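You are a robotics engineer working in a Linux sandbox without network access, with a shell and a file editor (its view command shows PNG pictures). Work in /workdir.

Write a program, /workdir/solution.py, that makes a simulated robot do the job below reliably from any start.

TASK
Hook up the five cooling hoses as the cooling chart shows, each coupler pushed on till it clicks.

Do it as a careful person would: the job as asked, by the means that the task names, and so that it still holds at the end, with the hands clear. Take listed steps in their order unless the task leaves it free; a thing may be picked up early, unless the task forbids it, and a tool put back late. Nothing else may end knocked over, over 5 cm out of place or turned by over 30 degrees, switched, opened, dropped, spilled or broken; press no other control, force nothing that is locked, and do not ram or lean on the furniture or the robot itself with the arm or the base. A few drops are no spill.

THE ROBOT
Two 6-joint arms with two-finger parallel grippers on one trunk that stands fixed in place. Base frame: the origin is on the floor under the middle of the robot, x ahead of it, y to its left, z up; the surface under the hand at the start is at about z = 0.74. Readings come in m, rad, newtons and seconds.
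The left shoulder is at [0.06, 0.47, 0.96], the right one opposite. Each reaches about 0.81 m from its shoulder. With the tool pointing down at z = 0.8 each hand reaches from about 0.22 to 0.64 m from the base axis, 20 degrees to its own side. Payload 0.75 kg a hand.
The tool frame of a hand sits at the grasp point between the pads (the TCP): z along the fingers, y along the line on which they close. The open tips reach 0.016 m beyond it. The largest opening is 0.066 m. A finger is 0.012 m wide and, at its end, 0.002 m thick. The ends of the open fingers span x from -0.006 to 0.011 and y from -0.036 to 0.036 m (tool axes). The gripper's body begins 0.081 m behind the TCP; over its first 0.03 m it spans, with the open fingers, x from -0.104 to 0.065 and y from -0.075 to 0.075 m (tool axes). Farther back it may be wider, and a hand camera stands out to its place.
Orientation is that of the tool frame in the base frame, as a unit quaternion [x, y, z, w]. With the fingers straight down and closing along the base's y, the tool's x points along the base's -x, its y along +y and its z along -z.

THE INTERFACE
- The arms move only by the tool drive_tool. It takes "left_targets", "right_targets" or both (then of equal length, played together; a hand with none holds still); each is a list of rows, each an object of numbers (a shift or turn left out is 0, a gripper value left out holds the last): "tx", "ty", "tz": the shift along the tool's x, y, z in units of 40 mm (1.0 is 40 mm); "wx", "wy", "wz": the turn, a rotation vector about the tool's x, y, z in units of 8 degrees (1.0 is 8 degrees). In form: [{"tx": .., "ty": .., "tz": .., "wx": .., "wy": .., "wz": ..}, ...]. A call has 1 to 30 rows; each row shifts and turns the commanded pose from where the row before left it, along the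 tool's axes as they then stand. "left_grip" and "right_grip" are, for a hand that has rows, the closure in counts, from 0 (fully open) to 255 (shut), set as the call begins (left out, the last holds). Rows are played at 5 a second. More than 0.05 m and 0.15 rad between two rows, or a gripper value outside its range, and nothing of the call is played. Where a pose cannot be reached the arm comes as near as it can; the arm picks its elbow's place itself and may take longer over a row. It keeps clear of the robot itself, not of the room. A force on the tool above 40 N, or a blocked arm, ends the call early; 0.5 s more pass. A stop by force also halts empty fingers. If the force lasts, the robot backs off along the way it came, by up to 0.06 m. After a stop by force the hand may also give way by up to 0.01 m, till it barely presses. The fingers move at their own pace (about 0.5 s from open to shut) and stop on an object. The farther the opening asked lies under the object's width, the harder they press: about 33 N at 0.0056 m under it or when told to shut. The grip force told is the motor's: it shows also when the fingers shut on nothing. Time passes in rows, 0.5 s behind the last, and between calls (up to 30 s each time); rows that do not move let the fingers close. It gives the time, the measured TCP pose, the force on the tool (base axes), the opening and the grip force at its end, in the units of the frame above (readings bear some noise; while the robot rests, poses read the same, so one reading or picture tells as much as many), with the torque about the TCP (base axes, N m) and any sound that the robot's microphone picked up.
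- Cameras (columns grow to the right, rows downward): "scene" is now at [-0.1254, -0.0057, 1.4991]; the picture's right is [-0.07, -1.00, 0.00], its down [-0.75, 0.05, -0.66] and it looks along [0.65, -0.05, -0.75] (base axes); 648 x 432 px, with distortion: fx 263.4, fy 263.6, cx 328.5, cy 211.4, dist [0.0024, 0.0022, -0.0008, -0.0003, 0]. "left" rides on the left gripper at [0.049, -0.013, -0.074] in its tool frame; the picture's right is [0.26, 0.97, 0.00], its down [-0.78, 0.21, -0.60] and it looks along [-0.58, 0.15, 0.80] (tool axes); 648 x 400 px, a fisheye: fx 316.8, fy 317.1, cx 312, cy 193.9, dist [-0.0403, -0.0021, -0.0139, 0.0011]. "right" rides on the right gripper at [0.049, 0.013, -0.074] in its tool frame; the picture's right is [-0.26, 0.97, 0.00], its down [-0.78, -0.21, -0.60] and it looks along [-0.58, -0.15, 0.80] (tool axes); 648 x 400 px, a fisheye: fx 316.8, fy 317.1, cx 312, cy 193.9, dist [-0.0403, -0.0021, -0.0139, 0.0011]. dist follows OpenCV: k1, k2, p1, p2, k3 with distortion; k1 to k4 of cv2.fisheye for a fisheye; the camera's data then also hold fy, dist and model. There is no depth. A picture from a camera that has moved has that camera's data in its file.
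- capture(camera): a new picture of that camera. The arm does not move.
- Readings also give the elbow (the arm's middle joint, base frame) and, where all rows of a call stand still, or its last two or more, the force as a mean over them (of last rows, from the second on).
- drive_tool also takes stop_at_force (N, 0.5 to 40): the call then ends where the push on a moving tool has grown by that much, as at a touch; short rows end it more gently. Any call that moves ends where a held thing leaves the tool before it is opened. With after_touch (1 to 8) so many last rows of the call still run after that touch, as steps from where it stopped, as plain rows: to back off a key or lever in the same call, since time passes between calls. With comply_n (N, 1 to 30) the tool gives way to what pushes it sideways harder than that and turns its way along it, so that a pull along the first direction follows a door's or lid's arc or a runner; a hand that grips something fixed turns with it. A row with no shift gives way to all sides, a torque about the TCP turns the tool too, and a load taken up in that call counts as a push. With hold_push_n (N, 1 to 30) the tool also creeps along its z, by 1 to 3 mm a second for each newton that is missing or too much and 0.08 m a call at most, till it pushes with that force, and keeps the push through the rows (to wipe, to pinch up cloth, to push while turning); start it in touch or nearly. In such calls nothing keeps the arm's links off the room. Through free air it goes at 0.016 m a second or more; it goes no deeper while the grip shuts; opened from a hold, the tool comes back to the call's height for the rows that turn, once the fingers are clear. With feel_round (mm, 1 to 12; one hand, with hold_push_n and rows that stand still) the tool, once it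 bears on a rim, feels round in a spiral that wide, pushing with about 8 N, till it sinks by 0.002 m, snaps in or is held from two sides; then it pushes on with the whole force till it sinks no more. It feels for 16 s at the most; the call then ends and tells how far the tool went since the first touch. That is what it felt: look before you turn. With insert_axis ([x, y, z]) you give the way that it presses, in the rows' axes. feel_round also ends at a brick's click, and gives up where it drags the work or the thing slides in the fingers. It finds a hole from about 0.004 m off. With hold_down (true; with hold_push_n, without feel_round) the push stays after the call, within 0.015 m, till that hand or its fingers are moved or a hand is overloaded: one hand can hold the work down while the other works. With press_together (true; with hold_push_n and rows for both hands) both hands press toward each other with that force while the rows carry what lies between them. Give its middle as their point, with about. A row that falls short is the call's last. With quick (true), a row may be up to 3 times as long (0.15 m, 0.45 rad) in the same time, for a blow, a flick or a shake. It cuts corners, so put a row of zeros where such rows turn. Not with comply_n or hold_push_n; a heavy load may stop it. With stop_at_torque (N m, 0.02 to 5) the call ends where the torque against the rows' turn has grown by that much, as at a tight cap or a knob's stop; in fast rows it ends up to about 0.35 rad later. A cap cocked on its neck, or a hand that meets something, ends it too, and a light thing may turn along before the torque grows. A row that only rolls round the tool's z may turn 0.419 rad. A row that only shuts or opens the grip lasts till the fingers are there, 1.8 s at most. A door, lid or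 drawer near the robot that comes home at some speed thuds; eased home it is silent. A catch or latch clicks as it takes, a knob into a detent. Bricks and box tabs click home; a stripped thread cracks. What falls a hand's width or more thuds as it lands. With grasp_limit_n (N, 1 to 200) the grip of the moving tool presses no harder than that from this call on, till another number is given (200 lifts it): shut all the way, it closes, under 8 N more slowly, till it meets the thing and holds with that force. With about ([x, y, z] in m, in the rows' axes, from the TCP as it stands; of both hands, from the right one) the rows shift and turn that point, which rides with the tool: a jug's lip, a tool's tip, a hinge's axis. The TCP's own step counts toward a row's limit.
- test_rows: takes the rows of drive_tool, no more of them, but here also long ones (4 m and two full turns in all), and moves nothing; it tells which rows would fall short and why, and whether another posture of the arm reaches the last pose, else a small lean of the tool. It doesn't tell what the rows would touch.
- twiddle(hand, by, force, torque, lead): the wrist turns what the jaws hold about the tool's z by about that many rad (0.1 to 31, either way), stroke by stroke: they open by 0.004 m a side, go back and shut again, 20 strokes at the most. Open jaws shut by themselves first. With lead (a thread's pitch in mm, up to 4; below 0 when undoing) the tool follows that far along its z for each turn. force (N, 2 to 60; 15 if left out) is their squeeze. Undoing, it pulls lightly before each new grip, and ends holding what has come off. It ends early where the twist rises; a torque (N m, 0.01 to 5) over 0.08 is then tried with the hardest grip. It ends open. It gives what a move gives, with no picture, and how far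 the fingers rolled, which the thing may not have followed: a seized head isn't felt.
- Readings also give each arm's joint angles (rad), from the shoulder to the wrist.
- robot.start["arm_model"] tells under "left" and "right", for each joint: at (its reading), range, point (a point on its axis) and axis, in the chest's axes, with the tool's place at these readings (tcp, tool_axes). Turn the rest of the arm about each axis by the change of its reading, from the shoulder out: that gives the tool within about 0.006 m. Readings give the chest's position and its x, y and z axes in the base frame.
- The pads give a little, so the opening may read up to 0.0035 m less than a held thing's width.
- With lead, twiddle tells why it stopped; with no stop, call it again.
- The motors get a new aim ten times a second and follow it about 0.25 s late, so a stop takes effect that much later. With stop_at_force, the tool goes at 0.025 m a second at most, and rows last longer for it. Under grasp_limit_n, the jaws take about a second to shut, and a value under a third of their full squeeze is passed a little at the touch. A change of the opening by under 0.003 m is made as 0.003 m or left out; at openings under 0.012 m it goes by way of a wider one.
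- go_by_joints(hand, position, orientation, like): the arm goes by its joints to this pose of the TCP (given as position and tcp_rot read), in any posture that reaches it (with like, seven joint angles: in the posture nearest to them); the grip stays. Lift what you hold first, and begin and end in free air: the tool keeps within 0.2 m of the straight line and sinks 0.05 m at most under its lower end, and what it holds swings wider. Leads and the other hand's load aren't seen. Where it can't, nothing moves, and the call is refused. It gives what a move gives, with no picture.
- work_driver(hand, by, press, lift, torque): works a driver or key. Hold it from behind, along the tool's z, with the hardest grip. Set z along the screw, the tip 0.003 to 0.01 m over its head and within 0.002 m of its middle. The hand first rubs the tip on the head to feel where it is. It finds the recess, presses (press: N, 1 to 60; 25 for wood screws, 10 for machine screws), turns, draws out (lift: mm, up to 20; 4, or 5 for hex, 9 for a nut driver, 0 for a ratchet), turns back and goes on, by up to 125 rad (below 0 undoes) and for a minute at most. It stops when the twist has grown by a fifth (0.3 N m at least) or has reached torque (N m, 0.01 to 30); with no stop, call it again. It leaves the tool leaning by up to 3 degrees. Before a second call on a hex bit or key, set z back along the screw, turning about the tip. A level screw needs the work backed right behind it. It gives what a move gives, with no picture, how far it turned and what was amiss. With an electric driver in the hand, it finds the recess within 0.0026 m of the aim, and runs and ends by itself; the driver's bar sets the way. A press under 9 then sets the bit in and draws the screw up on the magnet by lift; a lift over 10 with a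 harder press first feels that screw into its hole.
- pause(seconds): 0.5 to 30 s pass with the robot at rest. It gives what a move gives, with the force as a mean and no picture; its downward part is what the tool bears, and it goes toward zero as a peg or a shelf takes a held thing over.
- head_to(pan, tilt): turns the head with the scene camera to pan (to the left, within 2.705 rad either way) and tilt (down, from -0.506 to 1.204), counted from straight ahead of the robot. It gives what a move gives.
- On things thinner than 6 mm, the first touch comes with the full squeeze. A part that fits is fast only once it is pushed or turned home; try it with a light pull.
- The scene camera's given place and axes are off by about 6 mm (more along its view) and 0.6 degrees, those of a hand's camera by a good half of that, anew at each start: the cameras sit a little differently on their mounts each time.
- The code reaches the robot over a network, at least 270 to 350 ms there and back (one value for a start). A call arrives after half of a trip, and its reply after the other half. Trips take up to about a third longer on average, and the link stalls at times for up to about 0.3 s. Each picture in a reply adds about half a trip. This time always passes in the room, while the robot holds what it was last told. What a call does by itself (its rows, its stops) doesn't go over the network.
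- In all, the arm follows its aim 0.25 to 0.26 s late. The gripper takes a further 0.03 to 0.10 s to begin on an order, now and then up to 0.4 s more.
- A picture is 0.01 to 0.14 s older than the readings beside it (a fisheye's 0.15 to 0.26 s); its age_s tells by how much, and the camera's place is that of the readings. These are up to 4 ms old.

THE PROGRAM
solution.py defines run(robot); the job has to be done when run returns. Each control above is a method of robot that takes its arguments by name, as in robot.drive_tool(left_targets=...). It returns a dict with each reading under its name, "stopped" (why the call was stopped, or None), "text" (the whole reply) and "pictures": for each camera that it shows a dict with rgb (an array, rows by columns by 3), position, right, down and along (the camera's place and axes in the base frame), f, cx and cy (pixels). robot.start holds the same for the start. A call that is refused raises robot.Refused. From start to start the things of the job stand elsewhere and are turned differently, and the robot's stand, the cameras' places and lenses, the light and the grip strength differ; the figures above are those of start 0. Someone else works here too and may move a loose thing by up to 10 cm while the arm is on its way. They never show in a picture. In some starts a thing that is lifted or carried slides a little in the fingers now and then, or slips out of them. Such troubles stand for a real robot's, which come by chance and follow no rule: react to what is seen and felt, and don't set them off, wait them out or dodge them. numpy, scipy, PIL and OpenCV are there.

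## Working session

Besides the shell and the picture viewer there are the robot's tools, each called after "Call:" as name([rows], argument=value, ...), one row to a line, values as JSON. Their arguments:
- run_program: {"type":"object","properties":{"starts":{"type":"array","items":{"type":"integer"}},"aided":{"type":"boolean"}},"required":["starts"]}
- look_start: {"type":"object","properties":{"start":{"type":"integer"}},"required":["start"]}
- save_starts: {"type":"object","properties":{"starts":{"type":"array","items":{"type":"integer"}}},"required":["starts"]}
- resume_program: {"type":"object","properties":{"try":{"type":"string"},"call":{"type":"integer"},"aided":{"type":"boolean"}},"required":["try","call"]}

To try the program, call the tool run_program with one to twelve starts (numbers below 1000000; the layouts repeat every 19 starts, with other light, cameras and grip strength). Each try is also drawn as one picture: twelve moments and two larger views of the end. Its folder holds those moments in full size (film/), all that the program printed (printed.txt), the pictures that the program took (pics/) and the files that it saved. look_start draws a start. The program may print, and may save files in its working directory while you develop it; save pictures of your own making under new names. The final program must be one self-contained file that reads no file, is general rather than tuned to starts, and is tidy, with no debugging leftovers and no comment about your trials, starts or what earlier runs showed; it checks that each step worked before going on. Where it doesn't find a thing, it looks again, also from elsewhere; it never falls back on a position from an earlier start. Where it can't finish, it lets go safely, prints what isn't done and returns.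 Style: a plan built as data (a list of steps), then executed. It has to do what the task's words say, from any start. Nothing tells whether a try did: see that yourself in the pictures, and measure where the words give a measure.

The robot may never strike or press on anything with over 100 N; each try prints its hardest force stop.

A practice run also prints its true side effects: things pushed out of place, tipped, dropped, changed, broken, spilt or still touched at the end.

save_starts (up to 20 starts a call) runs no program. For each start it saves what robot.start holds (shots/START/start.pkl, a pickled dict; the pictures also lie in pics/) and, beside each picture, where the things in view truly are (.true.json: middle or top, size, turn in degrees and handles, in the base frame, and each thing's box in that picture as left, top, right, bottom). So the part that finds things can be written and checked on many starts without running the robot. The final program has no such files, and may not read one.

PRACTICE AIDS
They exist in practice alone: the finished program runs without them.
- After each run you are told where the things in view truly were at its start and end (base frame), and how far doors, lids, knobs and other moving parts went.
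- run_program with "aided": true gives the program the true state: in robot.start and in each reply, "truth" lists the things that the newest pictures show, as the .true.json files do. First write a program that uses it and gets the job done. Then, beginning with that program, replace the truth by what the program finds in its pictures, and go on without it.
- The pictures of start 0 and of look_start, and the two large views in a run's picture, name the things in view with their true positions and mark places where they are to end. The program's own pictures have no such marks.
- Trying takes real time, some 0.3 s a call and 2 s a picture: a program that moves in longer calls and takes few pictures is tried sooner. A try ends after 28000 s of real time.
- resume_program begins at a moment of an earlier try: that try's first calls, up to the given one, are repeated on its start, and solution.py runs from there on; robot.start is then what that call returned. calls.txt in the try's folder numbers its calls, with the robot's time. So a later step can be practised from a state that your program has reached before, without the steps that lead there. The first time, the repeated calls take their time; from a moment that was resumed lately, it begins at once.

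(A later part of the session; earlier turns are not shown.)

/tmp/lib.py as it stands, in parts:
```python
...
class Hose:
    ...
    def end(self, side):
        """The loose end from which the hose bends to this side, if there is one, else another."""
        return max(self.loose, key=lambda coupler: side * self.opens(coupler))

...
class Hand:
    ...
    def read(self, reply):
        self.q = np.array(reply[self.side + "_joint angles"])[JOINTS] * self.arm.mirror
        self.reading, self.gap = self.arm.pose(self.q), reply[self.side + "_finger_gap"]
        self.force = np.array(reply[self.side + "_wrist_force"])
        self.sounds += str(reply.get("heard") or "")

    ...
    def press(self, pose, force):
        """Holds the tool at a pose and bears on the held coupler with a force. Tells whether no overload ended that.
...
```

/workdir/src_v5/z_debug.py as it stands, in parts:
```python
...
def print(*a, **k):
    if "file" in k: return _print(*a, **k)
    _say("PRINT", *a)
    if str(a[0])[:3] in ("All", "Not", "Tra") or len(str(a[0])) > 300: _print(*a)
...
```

```bash
cd /workdir && cat src/g_hand.py
```

```text
# --------------------------------------------------------------------- hands

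OPEN, AJAR, NARROW, SLIT, SHUT = 0, 120, 148, 170, 255      # openings of about 66, 35, 28, 22 and 0 mm
PADS = np.array([0.0045, 0, 0.011])     # where the pads take hold, in the tool frame
GRIP_AT = -0.0195                       # on the ferrule, so that the fingers can push on the hexagon's back
OVERLOAD = 40.0                         # N; the robot stops pushing where it reads this
WAIST_TORQUE = 8.8                      # N m; the arm counts as blocked a little over this
# How far the readings' error (m, rad) changes from one posture to another, and on a short way.
FAR_DRIFT, NEAR_DRIFT = np.array([0.003, 0.0025, 0.002, 0.014, 0.016, 0.014]), np.repeat([0.0015, 0.007], 3)


class Trouble(Exception):
    """A step did not work."""


class Grasp:
    """A coupler in the fingers. Its pose is given in the tool's frame with the tool's pitch taken out."""

    def __init__(self, coupler, pitch):
        self.pitch = pitch
        place = leaning(pitch) @ PADS - frame(0, coupler.rise)[:, 0] * GRIP_AT
        self.coupler = Coupler(coupler.colour, place, 0.0, rise=coupler.rise)

    def tool(self, place, axes):
        """The tool pose that gives the coupler this place and these axes."""
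        level = axes @ frame(self.coupler.yaw, self.coupler.rise).T
        return place - level @ self.coupler.place, level @ leaning(self.pitch)

    def load(self, place, axes):
        """The coupler's place and axes at a tool pose."""
        level = axes @ leaning(self.pitch).T
        return place + level @ self.coupler.place, level @ self.coupler.axes


class Hand:
    """An arm with its gripper and camera.

    Poses are (place, axes) as the tool truly stands among the things; shift and twist lead from the
    readings to these. The soft joints are commanded past their goals by their sag and friction.
    """

    def __init__(self, robot, side):
        self.robot, self.side, self.arm = robot, side, Arm(robot.start, side)
        self.shift, self.twist = np.zeros(3), np.eye(3)
        self.covariance = np.diag(np.repeat([0.013, 0.05], 3) ** 2)     # of shift and twist
        self.way = np.zeros(6)          # the way that each joint went last
        self.trim = np.zeros(3)         # added to goals, against what the model of the joints leaves out
        self.closure, self.sounds, self.parked, self.grasp = 0, "", False, None
        self.read(robot.start)
        self.aim, self.goal = self.reading, self.q
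        self.mount = Camera(robot.start["pictures"][side]).within(*self.reading)

    def read(self, reply):
        self.q = np.array(reply[self.side + "_joint angles"])[JOINTS] * self.arm.mirror
        self.reading, self.gap = self.arm.pose(self.q), reply[self.side + "_finger_gap"]
        self.force = np.array(reply[self.side + "_wrist_force"])
        self.sounds += str(reply.get("heard") or "")

    @property
    def pose(self):
        return self.reading[0] + self.shift, self.twist @ self.reading[1]

    @property
    def load(self):
        return self.grasp.load(*self.pose)

    def as_read(self, pose):
        return pose[0] - self.shift, self.twist.T @ pose[1]

    def angles(self, pose):
        return self.arm.angles(*self.as_read((pose[0] + self.trim, pose[1])))

    def strain(self, poses):
        return self.arm.strain([self.as_read(pose) for pose in poses])

    def drive(self, commands):
        """Plays commanded joint angles as rows. Tells whether they ran to their end."""
        poses = [self.aim]
        for q in commands:
            poses += between(poses[-1], self.arm.pose(q), 0.045, 0.14)
        rows = [dict(zip(("tx", "ty", "tz", "wx", "wy", "wz"),
                         map(float, [*a[1].T @ (b[0] - a[0]) / 0.04, *turn_of(a[1].T @ b[1]) / np.radians(8)])))
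                for a, b in zip(poses, poses[1:])]
        self.aim, self.parked = poses[-1], False
        for first in range(0, len(rows), 30):
            reply = self.robot.drive_tool(**{f"{self.side}_targets": rows[first:first + 30],
                                             f"{self.side}_grip": self.closure})
            self.read(reply)
            if reply["stopped"]:
                self.aim, self.goal = self.slack(), self.q
                return False
        return True

    def slack(self):
        """The commanded pose at which the arm would stay where it is."""
        return self.arm.pose(self.q - self.arm.play(self.q)[0])

    def command(self, q):
        """The command that takes the joints on to these angles."""
        moved = np.abs(q - self.goal) > 0.001
        self.way, self.goal = np.where(moved, np.sign(q - self.goal), self.way), np.where(moved, q, self.goal)
        sag, friction = self.arm.play(q)
        return q - sag + self.way * friction

    def route(self, poses, step):
        """Joint angles that lead through the poses: the tool goes straight while its joints turn evenly."""
        goals, here, q = [], self.arm.pose(self.goal)[0], self.goal
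        for pose in poses:
            there, goal = pose[0] + self.trim - self.shift, self.angles(pose)
            count = int(max(np.linalg.norm(there - here) / step, np.abs(goal - q).max() / (5 * step))) + 1
            goals += [self.arm.angles(here + (there - here) * t, self.arm.pose(q + (goal - q) * t)[1])
                      for t in np.arange(1, count + 1) / count]
            here, q = there, goal
        return goals

    def move(self, *poses, step=0.025, learn=0.0):
        """Goes through the poses; the trim takes up the share learn of the miss at the last one."""
        ran = self.drive([self.command(q) for q in self.route(poses, step)])
        miss = poses[-1][0] - self.pose[0]
        if self.grasp and not (ran and self.holds()):
            raise Trouble("the coupler slipped or caught on something")
        if not ran or np.linalg.norm(miss) > 0.035:
            raise Trouble(f"the {self.side} hand was held up")
        self.trim = np.clip(self.trim + learn * miss, -0.015, 0.015)

    def press(self, pose, force):
        """Holds the tool at a pose and bears on the held coupler with a force. Tells whether no overload ended that.

        What the waist can't give of it comes from a push along the arm, whose side part the nipple takes.
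        An overload between two calls isn't reported; it shows in that the arm has gone slack.
        """
        q, (place, _) = self.angles(pose), self.load
        jacobian = self.arm.jacobian(q)
        lever = self.twist.T @ (place + 0.015 * self.load[1][:, 0] - self.pose[0])

        def torques(f):
            return jacobian.T @ np.r_[self.twist.T @ f, np.cross(lever, self.twist.T @ f)]

        waist = torques(force)[0]
        beyond = waist - np.clip(waist, -WAIST_TORQUE, WAIST_TORQUE)
        sag, friction = self.arm.play(q)
        self.way, self.goal = np.sign(np.linalg.solve(jacobian, np.r_[force, 0, 0, 0])), q
        command = q - sag + self.way * friction + torques(force - Y * beyond / torques(Y)[0]) / STIFFNESS
        aim, slack, at_limit = self.aim, self.slack(), np.linalg.norm(self.force) > OVERLOAD - 3
        if not self.drive(np.linspace(self.arm.angles(*aim), command, 4)[1:]):
            return False
        if at_limit and self.force[0] + force[0] > 9:
            onto = slack[1] @ aim[1].T
            self.aim = slack[0] + onto @ (self.aim[0] - aim[0]), onto @ self.aim[1]
            return False
        return True

    def grip(self, closure):
        self.closure = closure
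        self.drive([self.arm.angles(*self.aim)] * 2)

    def holds(self):
        """Whether the shut fingers stand on a ferrule and on nothing else."""
        return 0.0095 < self.gap < 0.012

    def jump(self, place, axes):
        """Goes through free air to a pose as read."""
        q = self.arm.angles(place, axes)
        try:
            self.read(self.robot.go_by_joints(hand=self.side, position=place.tolist(),
                                              orientation=Rotation.from_matrix(axes).as_quat().tolist(),
                                              like=np.insert(q * self.arm.mirror, 2, 0.0).tolist()))
            self.aim = place, axes
        except self.robot.Refused:
            self.drive(np.linspace(self.q, q, 15)[1:])
        self.goal, self.trim, self.parked = self.q, np.zeros(3), False

    def park(self):
        """Rises and goes where it is out of the way of the other hand and of the scene camera."""
        if self.parked:
            return
        place, axes = self.reading
        if place[2] < TABLE + 0.14:
            raised = self.arm.angles(np.r_[place[:2], TABLE + 0.18], axes)
            self.drive(np.linspace(self.q, np.r_[raised[:3], self.q[3:]], 6)[1:])
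        self.jump(np.array([0.3, 0.5 * SIDES[self.side], TABLE + 0.31]), leaning(0))
        self.parked = True

    def look(self):
        view = View(self.robot.capture(camera=self.side)["pictures"][self.side])
        view.hide(self.mount, finger_parts(self.gap) + palm_parts(self.gap))
        view.camera = view.camera.at(self.mount.place, self.mount.axes).carried(*self.pose)
        return view

    def find_mount(self):
        """Finds where the camera truly sits, looking at the fingers against the table."""
        for side, height in ((0.42, 0.16), (0.47, 0.12), (0.3, 0.2)):
            self.jump(np.array([0.45, side * SIDES[self.side], TABLE + height]), leaning(0.17))
            self.grip(AJAR)
            view = View(self.robot.capture(camera=self.side)["pictures"][self.side])
            mount, share = mount_of(view, self.mount, self.gap)
            if share > 0.6:
                self.mount = mount
                return
        raise Trouble(f"the {self.side} camera doesn't show its fingers")

    def sight(self, view, rig, drift):
        """Corrects the pose by a view of the rig. Tells whether the rig was recognised."""
        self.covariance = self.covariance + np.diag(drift ** 2)
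        found = fit_hand(view, rig, self.pose[0], self.covariance)
        if found.share() < 0.45:
            return False
        self.shift, self.twist = self.shift + found.x[:3], turn(found.x[3:]) @ self.twist
        self.covariance = np.linalg.inv(found.information)
        return True

    def see_held(self, view):
        """Finds how the coupler sits in the fingers and hides it in the view. Tells whether it was found."""
        eye, held = view.camera, self.grasp.coupler
        view.camera = eye.within(*self.pose).carried(np.zeros(3), leaning(self.grasp.pitch))
        found = fit_coupler(view, held, (0.003, 0.0006, 0.003, 0.02, 0.12), starts=((0, 0), (0, -0.15), (0, 0.15)))
        if found.score > 0.45:
            self.grasp.coupler = found
        if hose_colour(view, self.grasp.coupler) != held.colour:
            raise Trouble("the hose in the hand has another colour")
        view.camera = eye
        place, axes = self.load
        view.hide(eye, [(place + corners @ axes.T, None) for corners, _ in coupler_parts(None)])
        return found.score > 0.45
```

```bash
cd /workdir && cat > t_over.py <<'E'
import glob,re,numpy as np,sys
rows=[]
for f in sorted(sum([glob.glob(a) for a in sys.argv[1:]],[])):
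    L=open(f).read().split('\n');plug=None
    for i,l in enumerate(L):
        if 'PLUG' in l: plug=l.split('PLUG')[1]
        m=re.search(r'press( OVER)? (-?\d+) (\[.*?\]) (\[.*?\]) (\[.*?\])',l)
        if m:
            F=np.array(eval(m[5]))
            if np.linalg.norm(F)>36 or m[1]:
                print(f.split('/')[1],plug)
                for k in L[i-1:i+4]:
                    if 'press' in k or 'HEARD' in k or 'STOP' in k: print('    ',k[:150])
E
python3 t_over.py 'runs/02[6-9]*/dbg.txt' | head -150; grep -c . /dev/null; grep -h "STOPPED" runs/02[6-9]*/dbg.txt | cut -d']' -f2- | cut -c1-220 | sed 's/row [0-9]*/row N/' | sort | uniq -c | sort -rn | head
```

```text
026_start40  6 right [0. 0.] lever 0.301
     [135 266s p21] HEARD snap
     [135 266s p21]     press 22 [-25.9, 0.4, 1.8] [-0.4, -0.2, 0.9] [-35.7, -10.9, 0.9] 0.0108 [-0.  0.]
     [136 268s p21]     press 6 [-25.9, 1.3, 3.0] [-0.2, 0.1, 0.4] [-19.7, -8.8, 4.7] 0.011 [-0.  0.]
     [137 269s p21]     press -2 [-26.1, 0.9, 2.7] [0.0, -0.2, 0.1] [14.7, 6.7, -5.0] 0.0108 [0. 0.]
     [138 270s p21]     press -5 [-26.3, 0.6, 2.2] [0.2, -0.4, 0.1] [15.4, 5.6, -7.5] 0.0108 [0. 0.]
026_start40  A left [ 0. -0.] lever 0.239
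     [251 466s p36]     press 15 [-32.6, -0.0, 2.4] [0.5, 0.2, -0.4] [-29.6, 6.7, 3.6] 0.0108 [-0.  0.]
     [252 468s p36]     press 18 [-32.1, -0.4, 2.9] [0.6, 0.2, -0.8] [-35.7, 8.3, 3.1] 0.0108 [-0.  0.]
     [253 469s p36]     press 20 [-30.6, -0.1, 3.1] [0.6, 0.1, -0.7] [-37.5, 8.3, 4.6] 0.0108 [-0.  0.]
     [254 471s p36] STOPPED stopped in row 3 (left hand): the force on the tool passed its limit at 40 N (the readings are from after the stop); the comman
     [254 471s p36]     press OVER 22 [-31.5, 0.5, 1.4] [0.7, 0.2, -0.9] [2.8, -2.3, 2.8] 0.011 [-0.  0.]
026_start40  A left [ 0. -0.] lever 0.239
     [252 468s p36]     press 18 [-32.1, -0.4, 2.9] [0.6, 0.2, -0.8] [-35.7, 8.3, 3.1] 0.0108 [-0.  0.]
     [253 469s p36]     press 20 [-30.6, -0.1, 3.1] [0.6, 0.1, -0.7] [-37.5, 8.3, 4.6] 0.0108 [-0.  0.]
     [254 471s p36] STOPPED stopped in row 3 (left hand): the force on the tool passed its limit at 40 N (the readings are from after the stop); the comman
     [254 471s p36]     press OVER 22 [-31.5, 0.5, 1.4] [0.7, 0.2, -0.9] [2.8, -2.3, 2.8] 0.011 [-0.  0.]
     [255 472s p36]     press 19 [-30.2, -0.5, 1.7] [0.5, 0.3, -0.9] [-34.3, 6.9, 6.3] 0.011 [-0. -4.]
026_start40  A left [ 0. -0.] lever 0.239
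     [254 471s p36] STOPPED stopped in row 3 (left hand): the force on the tool passed its limit at 40 N (the readings are from after the stop); the comman
     [254 471s p36]     press OVER 22 [-31.5, 0.5, 1.4] [0.7, 0.2, -0.9] [2.8, -2.3, 2.8] 0.011 [-0.  0.]
     [255 472s p36]     press 19 [-30.2, -0.5, 1.7] [0.5, 0.3, -0.9] [-34.3, 6.9, 6.3] 0.011 [-0. -4.]
     [256 474s p36] HEARD snap
     [256 474s p36]     press 19 [-27.1, -0.1, 0.8] [0.4, 0.1, -0.7] [-32.9, 6.9, -6.0] 0.011 [-0.  4.]
026_start40  B left [ 0. -0.] lever 0.289
     [334 605s p46] HEARD snap
     [334 605s p46]     press 22 [-26.3, 0.4, 1.2] [0.6, -0.1, -0.9] [-36.0, 7.7, -1.5] 0.0108 [-0.  0.]
     [335 606s p46]     press 6 [-26.4, -0.0, 1.4] [0.6, 0.2, -0.6] [-18.4, 7.1, 1.8] 0.0108 [-0.  0.]
     [336 608s p46]     press -2 [-26.7, -0.1, 1.7] [0.1, -0.3, -0.2] [16.0, -8.2, -7.0] 0.0108 [0. 0.]
     [337 609s p46]     press -5 [-26.7, 0.4, 1.3] [-0.1, -0.4, -0.0] [14.6, -4.3, -8.7] 0.0108 [0. 0.]
026_start40  4 right [0.11 0.17] lever 0.401
     [409 731s p56]     press 15 [-30.6, 0.4, -0.7] [-0.7, 0.5, 0.1] [-26.9, -9.5, 2.7] 0.011 [-0.  0.]
     [410 733s p56]     press 18 [-29.9, 0.7, -0.9] [-0.8, 0.3, 0.4] [-33.4, -14.1, 2.1] 0.011 [-0.  0.]
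     [411 734s p56] HEARD snap
     [411 734s p56]     press 20 [-26.7, 0.3, -0.1] [-0.8, -0.1, 0.5] [-34.6, -13.2, 1.3] 0.0108 [-0.  0.]
     [412 735s p56]     press 6 [-26.0, -0.9, -0.2] [-0.7, 0.3, 0.2] [-9.1, -2.5, 3.6] 0.0108 [-0.  0.]
026_start40  4 right [0.11 0.17] lever 0.401
     [411 734s p56] HEARD snap
     [411 734s p56]     press 20 [-26.7, 0.3, -0.1] [-0.8, -0.1, 0.5] [-34.6, -13.2, 1.3] 0.0108 [-0.  0.]
     [412 735s p56]     press 6 [-26.0, -0.9, -0.2] [-0.7, 0.3, 0.2] [-9.1, -2.5, 3.6] 0.0108 [-0.  0.]
     [413 737s p56]     press -2 [-26.5, -0.4, -0.8] [-0.1, 0.1, -0.1] [11.4, 8.0, -5.0] 0.0108 [0. 0.]
     [414 738s p56]     press -5 [-26.6, -0.5, -0.3] [0.1, -0.0, -0.4] [15.1, 7.3, -7.1] 0.0108 [0. 0.]
027_start38  2 left [ 0. -0.] lever 0.297
     [177 348s p28] HEARD snap
     [177 348s p28]     press 20 [-27.5, -1.3, 0.6] [0.6, -0.0, -0.8] [-36.7, 12.4, 2.1] 0.0109 [0. 0.]
     [178 349s p28]     press 6 [-26.9, -0.2, 0.2] [0.4, 0.4, -0.2] [-22.8, 10.2, 4.8] 0.0109 [0. 0.]
     [179 351s p28]     press -2 [-27.0, -0.4, 0.2] [0.3, -0.1, -0.1] [12.5, -7.7, -5.3] 0.0109 [-0.  0.]
     [180 352s p28]     press -5 [-27.8, -0.6, 0.1] [0.1, -0.3, -0.3] [10.7, -2.7, -8.9] 0.0109 [-0.  0.]
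027_start38  4 left [ 0.08 -0.  ] lever 0.397
     [254 480s p38] STOPPED stopped in row 3 (left hand): the force on the tool passed its limit at 40 N (the readings are from after the stop); the comman
     [254 480s p38]     press OVER 22 [-30.9, -0.1, 1.0] [1.1, -0.0, -1.0] [-0.5, 0.8, -0.3] 0.0109 [0. 0.]
     [255 482s p38] HEARD snap
     [255 482s p38]     press 19 [-27.8, -0.1, -0.9] [0.7, -0.3, -0.9] [-23.2, 5.9, 3.2] 0.0109 [ 0. -4.]
     [256 484s p38]     press 6 [-26.2, -0.5, -0.9] [0.2, 0.1, -0.4] [-19.5, 11.2, 2.2] 0.0109 [0. 0.]
027_start38  3 left [ 0. -0.] lever 0.347
     [331 612s p48] HEARD snap
     [331 612s p48]     press 20 [-26.0, -0.3, 1.1] [0.8, -0.2, -0.7] [-35.2, 13.0, -0.2] 0.0109 [0. 0.]
     [332 614s p48]     press 6 [-24.8, -0.1, 2.4] [0.5, 0.1, -0.4] [-20.6, 11.7, 3.7] 0.0109 [0. 0.]
     [333 615s p48]     press -2 [-26.2, 0.0, 0.6] [0.4, 0.0, -0.1] [12.2, -9.4, -5.9] 0.0109 [-0.  0.]
     [334 617s p48]     press -5 [-26.2, -0.5, 1.7] [0.1, -0.2, -0.1] [16.9, -10.8, -6.5] 0.0109 [-0.  0.]
027_start41  B left [ 0. -0.] lever 0.247
     [398 712s p56] HEARD snap
     [398 712s p56]     press OVER 22 [-26.1, -0.1, 1.7] [0.3, 0.0, -0.7] [-0.3, 0.3, 0.6] 0.011 [-0.  0.]
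     [399 713s p56]     press 6 [-26.0, 0.3, 1.4] [0.5, 0.2, -0.4] [-20.1, 8.8, 7.6] 0.011 [-0.  0.]
     [400 714s p56]     press -2 [-26.4, -0.1, 0.9] [0.4, -0.0, -0.1] [11.6, -5.1, -5.5] 0.011 [0. 0.]
     [401 716s p56]     press -5 [-25.9, 0.6, 1.4] [0.2, -0.2, -0.1] [13.4, -5.2, -6.8] 0.011 [0. 0.]
027_start46  5 left [ 1.07 -0.52] lever 0.491
     [187 398s p30]     press 12 [-31.1, 0.4, -1.7] [0.5, 0.5, -0.3] [-28.0, 15.6, 3.2] 0.011 [-0.  0.]
     [188 399s p30]     press 15 [-30.2, -0.1, -1.1] [0.6, 0.4, -0.4] [-32.5, 15.8, 1.6] 0.011 [-0.  0.]
     [189 401s p30] HEARD snap
     [189 401s p30]     press 18 [-26.4, 1.2, -1.1] [0.6, -0.1, -0.4] [-23.7, 6.6, 1.1] 0.011 [-0.  0.]
     [190 402s p30]     press 6 [-26.5, -0.1, -1.4] [0.6, 0.4, -0.4] [-24.0, 17.3, 3.8] 0.011 [-0.  0.]
027_start46  B left [ 0. -0.] lever 0.191
     [304 605s p45] HEARD snap
     [304 605s p45]     press 20 [-25.6, -0.4, 1.7] [0.5, 0.1, -0.5] [-38.3, 7.5, 1.7] 0.011 [-0.  0.]
     [305 606s p45]     press 6 [-26.1, 0.5, 0.4] [0.6, 0.6, -0.4] [-23.5, 6.8, 5.5] 0.011 [-0.  0.]
     [306 608s p45]     press -2 [-26.7, -0.1, 0.6] [0.3, 0.2, -0.1] [12.8, -3.9, -6.3] 0.011 [0. 0.]
     [307 609s p45]     press -5 [-26.2, -0.7, 0.9] [0.1, -0.2, -0.3] [16.6, -4.2, -8.2] 0.011 [0. 0.]
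027_start46  4 right [0.88 0.35] lever 0.499
     [378 728s p55]     press 15 [-31.1, 1.7, 0.2] [-0.7, -0.1, 0.8] [-24.6, -9.2, 1.1] 0.011 [-0.  0.]
     [379 730s p55]     press 18 [-30.4, 1.6, 0.2] [-0.8, -0.2, 0.8] [-33.4, -15.7, 2.2] 0.011 [-0.  0.]
     [380 731s p55] HEARD snap
     [380 731s p55]     press 20 [-27.3, 1.7, 0.9] [-0.5, -0.6, 0.7] [-25.8, -7.0, -1.4] 0.011 [-0.  0.]
     [381 733s p55]     press 6 [-27.2, 1.7, 1.3] [-0.5, -0.2, 0.7] [-18.7, -10.7, 3.1] 0.011 [-0.  0.]
027_start46  C right [0. 0.] lever 0.299
     [457 862s p65] HEARD snap
     [457 862s p65]     press 20 [-27.1, 2.5, 1.9] [-0.2, -0.1, 0.8] [-37.0, -8.1, 3.2] 0.011 [-0.  0.]
     [458 864s p65]     press 6 [-26.7, 1.5, 2.0] [-0.5, 0.4, 0.4] [-21.5, -9.6, 5.6] 0.011 [-0.  0.]
     [459 865s p65]     press -2 [-27.5, 1.6, 1.7] [-0.1, 0.2, 0.3] [13.3, 8.1, -4.3] 0.011 [0. 0.]
     [460 867s p65]     press -5 [-27.6, 1.0, 1.5] [-0.0, 0.0, 0.0] [15.2, 5.2, -6.7] 0.011 [0. 0.]
027_start46  6 right [0.07 0.  ] lever 0.399
     [491 916s p70]     press 15 [-31.7, 2.1, -0.1] [-0.4, 0.3, 0.6] [-30.3, -12.4, 2.2] 0.011 [-0.  0.]
     [492 917s p70]     press 18 [-30.3, 2.8, -0.0] [-0.5, 0.2, 0.8] [-34.7, -12.1, 2.2] 0.011 [-0.  0.]
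     [493 919s p70] HEARD snap
     [493 919s p70]     press 20 [-26.5, 1.9, 0.2] [-0.6, -0.5, 0.9] [-30.7, -7.9, 0.2] 0.011 [-0.  0.]
     [494 920s p70]     press 6 [-26.9, 2.0, 0.4] [-0.3, 0.4, 0.6] [-21.5, -11.9, 3.7] 0.011 [-0.  0.]
027_start48  4 right [1.07 0.52] lever 0.497
     [413 796s p58] HEARD snap
     [413 796s p58]     press 20 [-26.6, 1.5, 1.5] [-0.4, -0.6, 0.8] [-34.1, -14.6, 2.4] 0.011 [0. 0.]
     [414 797s p58]     press 6 [-25.7, -0.1, 0.1] [-0.6, 0.1, 0.5] [-18.3, -11.1, 2.9] 0.011 [0. 0.]
     [415 799s p58]     press -2 [-26.8, -0.3, -0.1] [-0.0, -0.3, 0.1] [14.2, 11.0, -8.8] 0.011 [-0.  0.]
     [416 800s p58]     press -5 [-26.6, -0.9, 0.1] [-0.1, -0.3, -0.1] [10.9, 6.1, -8.7] 0.011 [-0.  0.]
027_start49  5 left [ 1.07 -0.52] lever 0.475
     [175 369s p27]     press 15 [-31.4, -1.2, 0.2] [0.5, -0.1, -0.7] [-24.8, 9.5, 2.9] 0.0109 [0. 0.]
     [176 370s p27]     press 18 [-30.8, -1.2, -0.2] [0.7, -0.1, -0.6] [-33.2, 14.4, 2.4] 0.0109 [0. 0.]
     [177 372s p27]     press 20 [-27.5, -0.7, 1.0] [0.5, -0.3, -0.5] [-28.5, 9.9, -1.0] 0.0109 [0. 0.]
     [178 374s p27] STOPPED stopped in row 3 (left hand): the force on the tool passed its limit at 40 N (the readings are from after the stop); the comman
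     [178 374s p27] HEARD snap
027_start49  5 left [ 1.07 -0.52] lever 0.475
     [178 374s p27] HEARD snap
     [178 374s p27]     press OVER 22 [-26.1, -0.1, -0.6] [0.8, -0.3, -0.6] [2.5, -1.3, 0.9] 0.0109 [0. 0.]
     [179 375s p27]     press 6 [-26.3, -2.0, -1.8] [0.4, 0.1, -0.6] [-22.9, 15.6, 4.6] 0.0109 [0. 0.]
     [180 376s p27]     press -2 [-25.9, -1.2, -2.1] [0.1, -0.2, -0.1] [15.9, -15.4, -6.4] 0.0109 [-0.  0.]
     [181 378s p27]     press -5 [-26.3, -0.8, -2.6] [-0.2, -0.1, 0.2] [15.5, -10.0, -7.3] 0.0109 [-0.  0.]
027_start49  3 left [ 0.09 -0.17] lever 0.375
     [220 450s p32] HEARD snap
     [220 450s p32]     press OVER 22 [-26.4, 0.7, 1.9] [1.1, -0.3, -0.8] [-3.4, 4.7, -0.4] 0.0109 [0. 0.]
     [221 452s p32]     press 6 [-25.6, 0.4, 0.5] [0.8, 0.4, -0.5] [-22.5, 13.7, 4.4] 0.0109 [0. 0.]
     [222 453s p32]     press -2 [-26.2, 0.1, -0.9] [0.1, -0.2, 0.1] [15.2, -10.7, -5.4] 0.0109 [-0.  0.]
     [223 455s p32]     press -5 [-26.0, 0.7, 0.1] [-0.2, -0.1, 0.1] [16.1, -10.0, -6.3] 0.0109 [-0.  0.]
027_start49  6 right [0.04 0.  ] lever 0.415
     [484 889s p67] HEARD snap
     [484 889s p67]     press 20 [-24.5, 0.9, -0.4] [-0.1, -0.5, 0.7] [-34.4, -12.2, 0.4] 0.0109 [0. 0.]
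     [485 890s p67]     press 6 [-24.9, 0.9, -0.3] [-0.4, 0.0, 0.5] [-6.8, 1.5, 4.2] 0.0109 [0. 0.]
     [486 892s p67]     press -2 [-24.6, 0.1, 0.2] [0.4, -0.6, 0.4] [19.5, 14.2, -6.9] 0.0109 [-0.  0.]
     [487 893s p67]     press -5 [-25.1, -0.2, 0.7] [0.3, -0.4, 0.1] [16.3, 10.3, -7.1] 0.0109 [-0.  0.]
027_start51  6 right [0.33 0.17] lever 0.438
     [477 856s p72] HEARD snap
     [477 856s p72]     press OVER 20 [-26.8, -0.3, -0.0] [-0.6, -0.5, 0.6] [3.1, 1.4, 0.4] 0.0109 [-0.  0.]
     [478 857s p72]     press 6 [-26.9, 0.2, -0.2] [-0.7, 0.4, 0.4] [-21.5, -15.2, 3.0] 0.0109 [-0.  0.]
     [479 859s p72]     press -2 [-27.1, -0.1, -0.3] [-0.3, 0.2, -0.1] [16.9, 12.8, -6.2] 0.0109 [0. 0.]
     [480 860s p72]     press -5 [-27.2, -0.3, -0.3] [-0.2, 0.2, -0.3] [17.7, 10.0, -6.5] 0.0109 [0. 0.]
027_start51  C right [0. 0.] lever 0.338
     [513 909s p77] HEARD snap
     [513 909s p77]     press 20 [-24.5, 0.7, 2.7] [-0.8, -0.4, 0.9] [-35.6, -12.2, 0.7] 0.0111 [-0.  0.]
     [514 910s p77]     press 6 [-24.6, 1.0, 1.7] [-0.7, 0.5, 0.3] [-21.9, -12.0, 3.8] 0.0111 [-0.  0.]
     [515 912s p77]     press -2 [-24.6, 0.9, 1.1] [-0.0, -0.1, -0.0] [15.5, 10.8, -6.0] 0.0111 [0. 0.]
     [516 913s p77]     press -5 [-24.2, 0.2, 1.3] [0.1, -0.2, -0.0] [18.4, 10.8, -5.8] 0.0111 [0. 0.]
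027_start52  5 left [ 0.76 -0.35] lever 0.491
     [214 462s p33]     press 12 [-32.7, 0.1, -0.3] [0.5, 0.4, -0.4] [-24.6, 12.9, 2.8] 0.0108 [0. 0.]
     [215 463s p33]     press 15 [-31.7, -0.6, -1.1] [0.6, 0.2, -0.6] [-32.2, 16.3, 3.2] 0.011 [0. 0.]
     [216 465s p33] HEARD snap
     [216 465s p33]     press 18 [-27.5, 0.2, 0.5] [0.5, -0.0, -0.4] [-28.5, 9.6, 1.6] 0.0108 [0. 0.]
     [217 466s p33]     press 6 [-27.7, -0.1, -0.0] [0.4, 0.3, -0.3] [-20.4, 15.5, 2.8] 0.0108 [0. 0.]
027_start53  3 right [0.07 0.  ] lever 0.394
     [73 153s p13] HEARD snap
     [73 153s p13]     press 20 [-27.8, 0.8, -0.8] [-0.5, -0.3, 0.8] [-36.0, -11.0, 0.7] 0.0109 [0. 0.]
     [74 154s p13]     press 6 [-27.9, 1.1, -0.2] [-0.9, 0.4, 0.5] [-24.6, -13.5, 5.3] 0.0109 [0. 0.]
     [75 156s p13]     press -2 [-28.7, 0.6, -0.9] [-0.4, 0.0, 0.3] [16.6, 10.7, -6.2] 0.0109 [-0.  0.]
     [76 158s p13]     press -5 [-27.7, 0.1, 0.4] [0.1, -0.4, 0.1] [14.3, 6.8, -8.4] 0.0109 [-0.  0.]
0
      6  STOPPED stopped in row N (left hand): the force on the tool passed its limit at 40 N (the readings are from after the stop); the commanded pose is now the measured one
      3  STOPPED stopped in row N (right hand): the held thing left the tool; the commanded pose is now the measured one
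      3  STOPPED stopped in row N (right hand): the force on the tool passed its limit at 40 N (the readings are from after the stop); the commanded pose is now the measured one
      1  STOPPED stopped in row N (left hand): the held thing left the tool; the commanded pose is now the measured oneTraceback (most recent call last):
  File "/workdir/t_over.py", line 13, in <module>
    if 'press' in k or 'HEARD' in k or 'STOP' in k: print('    ',k[:150])
                                                    ~~~~~^^^^^^^^^^^^^^^^
BrokenPipeError: [Errno 32] Broken pipe
```

```bash
cd /workdir && cat src/b_arm.py; cat src/e_plan.py; sed -n 320,330p runs/031_start101/calls.txt | cut -c1-400
```

```text
# ---------------------------------------------------------------------- arms

JOINTS = [0, 1, 3, 4, 5, 6]
STIFFNESS = np.array([78.0, 200.0, 190.0, 40.0, 90.0, 25.0])    # N m per rad
LAST_LINK = np.array([-Z, Y, X]).T


class Arm:
    """Kinematics of one arm. Its angles are the readings, mirrored for the left arm."""

    def __init__(self, start, side):
        model = start["arm_model"][side]
        _, shoulder, _, elbow, _, wrist, _ = np.array(model["point"])
        self.shoulder = shoulder + np.array(start["chest position"])
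        self.upper = np.linalg.norm(elbow - shoulder)
        self.fore = np.linalg.norm(wrist - elbow)
        self.hand = np.linalg.norm(np.array(model["tcp"]) - wrist)
        forward = np.cross(model["axis"][1], Z)
        self.crank = np.arctan2((elbow - shoulder) @ forward, (elbow - shoulder)[2]) - model["at"][1]
        self.mirror = np.array([-SIDES[side], 1, 1, -SIDES[side], 1, -SIDES[side]])
        self.low, self.high = np.array(model["range"])[JOINTS].T

    def _links(self, q):
        waist = turn(q[0] * Z)
        fore = waist @ turn((q[1] + q[2] - np.pi / 2) * Y)
        elbow = self.shoulder + waist @ turn((q[1] + self.crank) * Y)[:, 2] * self.upper
        return waist, fore, elbow, elbow + fore[:, 0] * self.fore

    def pose(self, q):
        _, fore, _, wrist = self._links(q)
        axes = fore @ turn(q[3] * X) @ turn(q[4] * Y) @ turn(q[5] * X) @ LAST_LINK
        return wrist + axes[:, 2] * self.hand, axes

    def jacobian(self, q):
        waist, fore, elbow, wrist = self._links(q)
        place, axes = self.pose(q)
        about = np.array([Z, waist[:, 1], waist[:, 1], fore[:, 0], fore @ turn(q[3] * X)[:, 1], axes[:, 2]])
        through = np.array([self.shoulder, self.shoulder, elbow, wrist, wrist, wrist])
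        return np.vstack([np.cross(about, place - through).T, about.T])

    def stretch(self, place, axes):
        """The distance from shoulder to wrist that a pose asks for, as a share of the arm's length."""
        return np.linalg.norm(place - axes[:, 2] * self.hand - self.shoulder) / (self.upper + self.fore)

    def angles(self, place, axes):
        """The joint angles for a pose, with the elbow up and the wrist bent down."""
        wrist = place - axes[:, 2] * self.hand - self.shoulder
        a, b = self.upper, self.fore
        d = min(np.linalg.norm(wrist), a + b - 1e-6)
        lean = np.arctan2(np.hypot(*wrist[:2]), wrist[2]) - np.arccos((a * a + d * d - b * b) / (2 * a * d))
        bend = np.arccos(np.clip((d * d - a * a - b * b) / (2 * a * b), -1, 1))
        q = np.array([heading(wrist), lean - self.crank, bend + self.crank])
        m = self._links(q)[1].T @ axes @ LAST_LINK.T
        return np.r_[q, np.arctan2(m[1, 0], -m[2, 0]), np.arccos(np.clip(m[0, 0], -1, 1)), np.arctan2(m[0, 1], m[0, 2])]

    def strain(self, poses):
        """How awkward a run of poses is: 0 if easy, infinite if out of reach, at a stop or with a straight wrist."""
        stretch = max(self.stretch(*pose) for pose in poses)
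        if stretch > 0.985:
            return np.inf
        q = np.array([self.angles(*pose) for pose in poses])
        room = min((q - self.low).min(), (self.high - q).min())
        if room < 0.12 or q[:, 4].min() < 0.17 or np.abs(np.diff(q, axis=0)).max(initial=0) > 2:
            return np.inf
        return (3 * ramp(stretch, 0.94, 0.985) ** 2 + 2 * ramp(q[:, 4].min(), 0.45, 0.17) ** 2
                + ramp(room, 0.4, 0.12) ** 2)

    def play(self, q):
        """How far each joint sags under the arm's weight, and how far friction holds it back (rad)."""
        lever = -self.jacobian(q)[2]
        sag = lever * [0, 0.041, 0.026, 0.045, 0.031, 0]
        return sag, [0.0046, 0.0028, 0.0034, 0.0044, 0.0022, 0.0047] + np.abs(lever) * [0, 0.0224, 0.0168, 0, 0.018, 0]


def between(a, b, step=0.03, swing=0.12, least=1):
    """Poses along the straight way from pose a to pose b."""
    r = turn_of(a[1].T @ b[1])
    n = int(max(least, np.ceil(np.linalg.norm(b[0] - a[0]) / step), np.ceil(np.linalg.norm(r) / swing)))
    return [(a[0] + (b[0] - a[0]) * t, a[1] @ turn(r * t)) for t in np.arange(1, n + 1) / n]


# ------------------------------------------------- couplers seen from above

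LYING = TABLE + 0.0095      # height of a lying coupler's axis
CELL = 0.002


@dataclass
class Coupler:
    colour: int
    place: np.ndarray
    yaw: float
    score: float = 1.0
    rise: float = 0.0
    roll: float = 0.0

    @property
    def axes(self):
        return frame(self.yaw, self.rise, self.roll)

    def point(self, along):
        return self.place + self.axes[:, 0] * along


class TableMap:
    """A view redrawn as a map of the table."""

    def __init__(self, view, low, high, level=LYING):
        self.low, self.level = np.array(low[:2], float), level
        self.grid = np.stack(np.meshgrid(np.arange(low[0], high[0], CELL), np.arange(low[1], high[1], CELL),
                                         [level], indexing="ij"), -1)[:, :, 0]
        pixels = view.camera.pixel(self.grid)
        self.clear = sample(view.clear, pixels) > 0.5
        rgb = sample(view.rgb, pixels)
        top = rgb.max(2)
        hidden = cv2.morphologyEx(np.uint8(top < 0.45), cv2.MORPH_OPEN, np.ones((17, 17)))
        self.clear &= cv2.dilate(hidden, np.ones((3, 3))) == 0
        bare = self.clear & (top - rgb.min(2) < 0.25 * top) & (top > 0.4)
        rgb = rgb / (np.median(rgb[bare], axis=0) if bare.any() else 1)
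        light = np.where(self.clear, rgb[..., 1], 1)
        ground = cv2.medianBlur(np.uint8(np.clip(light * 160, 80, 255)), 31) / 160
        r, g, b = np.moveaxis((rgb / ground[..., None]).astype(np.float32), 2, 0)
        total = r + g + b + 0.3
        dark = ramp(np.minimum(r, g), 0.85, 0.45)
        brass = ramp((np.minimum(r, g) - b) / total, 0.02, 0.15)
        blue = ramp((b - r) / total, 0.04, 0.15)
        red = ramp((r - g - 0.8 * np.maximum(g - b, 0)) / total, 0.03, 0.13)
        black = ramp(np.maximum(r, b), 0.72, 0.35) * (1 - np.maximum(brass, np.maximum(blue, red)))
        self.maps = np.stack([brass, blue * dark, red * dark, black], -1) * self.clear[..., None]

    def at(self, layer, points):
        cells = (points[..., :2] - self.low) / CELL
        return map_coordinates(layer, [cells[..., 0], cells[..., 1]], order=1, mode="nearest")

    def fade(self, colour, path):
        """Makes a hose that is accounted for weigh little from now on."""
        cells = np.round((path - self.low) / CELL).astype(np.int32)[:, ::-1].copy()
        along = cv2.polylines(np.zeros(self.clear.shape, np.uint8), [cells], False, 1, 6) > 0
        self.maps[along, colour] *= 0.35
        self.clear &= ~along

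    def couplers(self, colours, sightings=()):
        """Couplers of these colours, as far as they are in view: brass, then a bare ferrule, then a hose.

        Sightings are couplers that were seen from near by; they stand if there is brass at their place.
        """
        brass = self.maps[..., BRASS]
        spots = self.grid[blur(brass, 2.0) > 0.25]
        if not len(spots):
            return []
        yaws = np.radians(np.arange(-180, 180, 7.5))
        ways = np.array([frame(yaw)[:2, :2].T for yaw in yaws])

        def mean(layer, xs, ys):
            offsets = np.array(list(itertools.product(xs, ys))) / 1000 @ ways
            return self.at(layer, spots[:, None, None, :2] + offsets).mean(-1)

        def covered(place, yaw):
            d = (spots - place) @ frame(yaw)
            return np.flatnonzero(np.hypot(np.maximum(np.abs(d[:, 0] - 0.004) - 0.011, 0), d[:, 1]) < 0.016)

        body = (0.6 * mean(brass, (-7, -2, 3), (-6, 0, 6)) + 0.4 * mean(brass, (15, 19), (-5, 0, 5))
                - 0.3 * mean(brass, (-4, 6, 16), (-15, 15)) - 0.3 * mean(brass, (28,), (-5, 0, 5))
                - 0.5 * mean(brass, (-17, -21), (-2, 2)))
        scores = np.zeros((len(COLOURS) + 1,) + body.shape)
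        for k in COLOURS:
            layer = self.maps[..., k]
            hose = np.clip(mean(layer, (-27, -32, -37, -43), (-2, 2))
                           - 0.5 * mean(layer, (-27, -35, -43), (-10, 10)), 0, 0.8)
            scores[k] = np.sqrt(np.maximum(body, 0) * (hose + 0.05)) - 0.15 * mean(layer, (-15,), (-2, 2))
        found = []
        for c in reversed(sightings):
            same = covered(c.place, c.yaw)
            if len(same) and scores[:, same].any(axis=(0, 2)).mean() > 0.5:
                found.append([Coupler(k, c.place, c.yaw, 2.0 * (k == c.colour)) for k in colours])
                scores[:, same] = 0
        while scores.max() > 0.33:
            _, i, j = np.unravel_index(scores.argmax(), scores.shape)
            same = covered(spots[i], yaws[j])
            best = [np.unravel_index(scores[k, same].argmax(), (len(same), len(yaws))) for k in colours]
            found.append([Coupler(k, spots[same[i]].copy(), yaws[j], scores[k, same[i], j])
                          for k, (i, j) in zip(colours, best)])
            scores[:, same] = 0
        gains = np.array([[max(c.score - 0.33, 0) for c in row] for row in found]).reshape(len(found), len(colours))
        return [found[i][j] for i, j in zip(*linear_sum_assignment(-gains)) if gains[i, j] > 0]

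    def trace(self, colour, start, way, ends):
        """Follows a hose from start. Gives the cost and path to each (point, way) of ends, then to an open end."""
        step, bends = 0.008, np.radians([-24, -14, -7, 0, 7, 14, 24])
        own = self.maps[..., colour]
        covered = np.maximum(cv2.dilate(np.delete(self.maps, colour, 2).max(2), np.ones((3, 3))), ~self.clear)
        price = (1 - np.maximum(blur(own, 0.8) * 1.15, 0.62 * covered).clip(0, 1)).astype(np.float32) ** 1.3
        price = cv2.copyMakeBorder(price[1:-1, 1:-1], 1, 1, 1, 1, cv2.BORDER_CONSTANT, value=0.4)
        paths = np.array([[start[:2] + np.array([dx, dy])] for dx in (-0.003, 0, 0.003) for dy in (-0.003, 0, 0.003)])
        ways, costs = np.full(len(paths), way), np.zeros(len(paths))
        best = [(np.inf, None)] * (len(ends) + 1)
        for n in range(1, int(1.2 * HOSE_LENGTH / step)):
            parent = np.repeat(np.arange(len(paths)), len(bends))
            bend = np.tile(bends, len(paths))
            ways = ways[parent] + bend
            stride = step * np.c_[np.cos(ways), np.sin(ways)]
            tips = paths[parent, -1] + stride
            costs = costs[parent] + 0.5 * (self.at(price, tips) + self.at(price, tips - stride / 2)) + 1.2 * bend ** 2
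            order = np.argsort(costs)
            cells = np.round(np.c_[tips[order] / 0.004, wrap(ways[order]) / 0.25]).astype(np.int64)
            keep = order[np.sort(np.unique(cells @ [1 << 24, 1 << 12, 1], return_index=True)[1])[:2500]]
            paths = np.concatenate([paths[parent[keep]], tips[keep, None]], 1)
            ways, costs = ways[keep], costs[keep]
            if n * step > 0.75 * HOSE_LENGTH:
                misfit = costs + 0.5 * ((n * step - HOSE_LENGTH) / 0.02) ** 2
                totals = [misfit + np.square(paths[:, -1] - point[:2]).sum(1) / 0.008 ** 2
                          + (wrap(ways - out - np.pi) / 0.5) ** 2 for point, out in ends] + [misfit]
                best = [min(old, (total.min(), paths[total.argmin()]), key=lambda pair: pair[0])
                        for old, total in zip(best, totals)]
        return best
320 623.2 s drive_tool
321 624.6 s drive_tool
322 626.1 s drive_tool
323 627.5 s drive_tool
324 629.0 s drive_tool
325 630.9 s drive_tool
326 632.4 s drive_tool
327 633.9 s drive_tool
328 636.0 s drive_tool
329 637.2 s drive_tool
330 639.3 s drive_tool
```

```bash
cd /workdir
cat plans.py | head -20; cat runs/030_start101/pics/104_right.json | head -c 900; echo; cat src/a_core.py | sed -n 1,200p
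```

```text
import sys,glob,cv2,pickle,numpy as np
from mont import mont
def keep(run):
    out=[]
    with open(run+'/keep.pkl','rb') as f:
        while True:
            try: out.append(pickle.load(f))
            except EOFError: return out
if __name__=='__main__':
    exec(open('dev.py').read())
    run=sys.argv[1];K=[k for k in keep(run) if k['name']=='scene'];ims=[]
    sel=eval('K['+sys.argv[2]+']') if len(sys.argv)>2 else K
    sc=float(sys.argv[3]) if len(sys.argv)>3 else 1.0
    for k in sel:
        pic=dict(k['pic']);im=cv2.imread(sorted(glob.glob(run+'/pics/*.png'))[k['n']-1+len(glob.glob(run+'/pics/000*.png'))]);c=Camera(pic,*k['eye']);P=k['rig'][0]
        g=np.stack(np.meshgrid(np.arange(P[0]+.03,P[0]-.37,-.002/sc),np.arange(P[1]+.45,P[1]-.45,-.002/sc),[.75],indexing='ij'),-1)[:,:,0]
        t=cv2.remap(im,*np.moveaxis(c.pixel(g).astype(np.float32),2,0),cv2.INTER_CUBIC);cv2.putText(t,str(k['n']),(3,14),0,.5,(0,0,255),1);ims.append(t)
    mont(ims,'v/a.png',max(1,int(4/sc)),1)
{"position": [0.3461, -0.3379, 0.8819], "right": [-0.1655, 0.9827, 0.0829], "down": [0.6291, 0.0405, 0.7762], "along": [0.7595, 0.1806, -0.625], "f": 316.8, "cx": 312.0, "cy": 193.9, "fy": 317.1, "dist": [-0.0403, -0.0021, -0.0139, 0.0011], "model": "fisheye", "age_s": 0.203}
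"""Hooks up the five cooling hoses as the cooling chart shows."""
import functools
import itertools
from dataclasses import dataclass

import cv2
import numpy as np
from scipy.ndimage import map_coordinates
from scipy.optimize import linear_sum_assignment
from scipy.spatial.transform import Rotation

X, Y, Z = np.eye(3)
TABLE = 0.74
SIDES = {"left": 1, "right": -1}


# ------------------------------------------------------------------ geometry

def turn(vector):
    """The rotation matrix of a rotation vector."""
    return cv2.Rodrigues(np.asarray(vector, float))[0]


def turn_of(matrix):
    return Rotation.from_matrix(matrix).as_rotvec()


def unit(v):
    return v / np.linalg.norm(v, axis=-1, keepdims=True)


def wrap(angle):
    return (angle + np.pi) % (2 * np.pi) - np.pi


def heading(v):
    return np.arctan2(v[..., 1], v[..., 0])


def frame(yaw, rise=0.0, roll=0.0):
    """Axes of a thing whose x has this yaw and rise and that is rolled about its x."""
    return turn(yaw * Z) @ turn(-rise * Y) @ turn(roll * X)


def leaning(pitch):
    """Tool axes with the fingers down, closing along y, and their tips swung forward by pitch."""
    return turn(-pitch * Y) @ np.diag([-1.0, 1.0, -1.0])


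class Camera:
    """A lens at a place; its axes are right, down and along."""

    def __init__(self, picture, place=None, axes=None):
        self.picture = picture
        if place is None:
            place = np.array(picture["position"], float)
            axes = np.array([picture[k] for k in ("right", "down", "along")], float).T
            axes = Rotation.from_matrix(axes).as_matrix()
        self.place, self.axes = place, axes
        self.f = np.array([picture["f"], picture.get("fy", picture["f"])])
        self.centre = np.array([picture["cx"], picture["cy"]])
        self.k = np.array(picture.get("dist", np.zeros(5)))
        self.fisheye = picture.get("model") == "fisheye"

    def at(self, place, axes):
        return Camera(self.picture, place, axes)

    def within(self, place, axes):
        """The camera as it stands in the frame that has this place and these axes."""
        return self.at((self.place - place) @ axes, axes.T @ self.axes)

    def carried(self, place, axes):
        """The camera, given in a frame, when that frame has this place and these axes."""
        return self.at(place + axes @ self.place, axes @ self.axes)

    def _bend(self, t):
        k, t2 = self.k, t * t
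        return 1 + t2 * (k[0] + t2 * (k[1] + t2 * (k[2] + t2 * k[3])))

    def _distort(self, x, y):
        k, r2 = self.k, x * x + y * y
        g = r2 * (k[0] + r2 * (k[1] + r2 * k[4]))
        return np.stack([x * g + 2 * k[2] * x * y + k[3] * (r2 + 2 * x * x),
                         y * g + 2 * k[3] * x * y + k[2] * (r2 + 2 * y * y)], -1)

    def pixel(self, points):
        q = (np.asarray(points, float) - self.place) @ self.axes
        if self.fisheye:
            r = np.hypot(q[..., 0], q[..., 1]) + 1e-12
            t = np.arctan2(r, q[..., 2])
            m = q[..., :2] * (t * self._bend(np.minimum(t, 1.2)) / r)[..., None]
        else:
            m = q[..., :2] / q[..., 2:]
            m = m + self._distort(m[..., 0], m[..., 1])
        return m * self.f + self.centre

    def ray(self, pixels):
        m = (np.asarray(pixels, float) - self.centre) / self.f
        if self.fisheye:
            t = d = np.linalg.norm(m, axis=-1, keepdims=True) + 1e-12
            for _ in range(8):
                t = d / self._bend(np.minimum(t, 1.2))
            v = np.concatenate([m * np.sin(t) / d, np.cos(t)], -1)
        else:
            v = m
            for _ in range(5):
                v = m - self._distort(v[..., 0], v[..., 1])
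            v = unit(np.concatenate([v, np.ones_like(v[..., :1])], -1))
        return v @ self.axes.T

    def on_level(self, pixels, z):
        v = self.ray(pixels)
        return self.place + v * (z - self.place[2]) / v[..., 2:]


def sample(image, pixels):
    """The image's values at a grid of pixels, interpolated."""
    p = np.asarray(pixels, np.float32)
    return cv2.remap(image, p[..., 0], p[..., 1], cv2.INTER_LINEAR)


def blur(image, sigma):
    return cv2.GaussianBlur(image, (0, 0), sigma)


def ramp(value, low, high):
    return np.clip((value - low) / (high - low), 0, 1)
```

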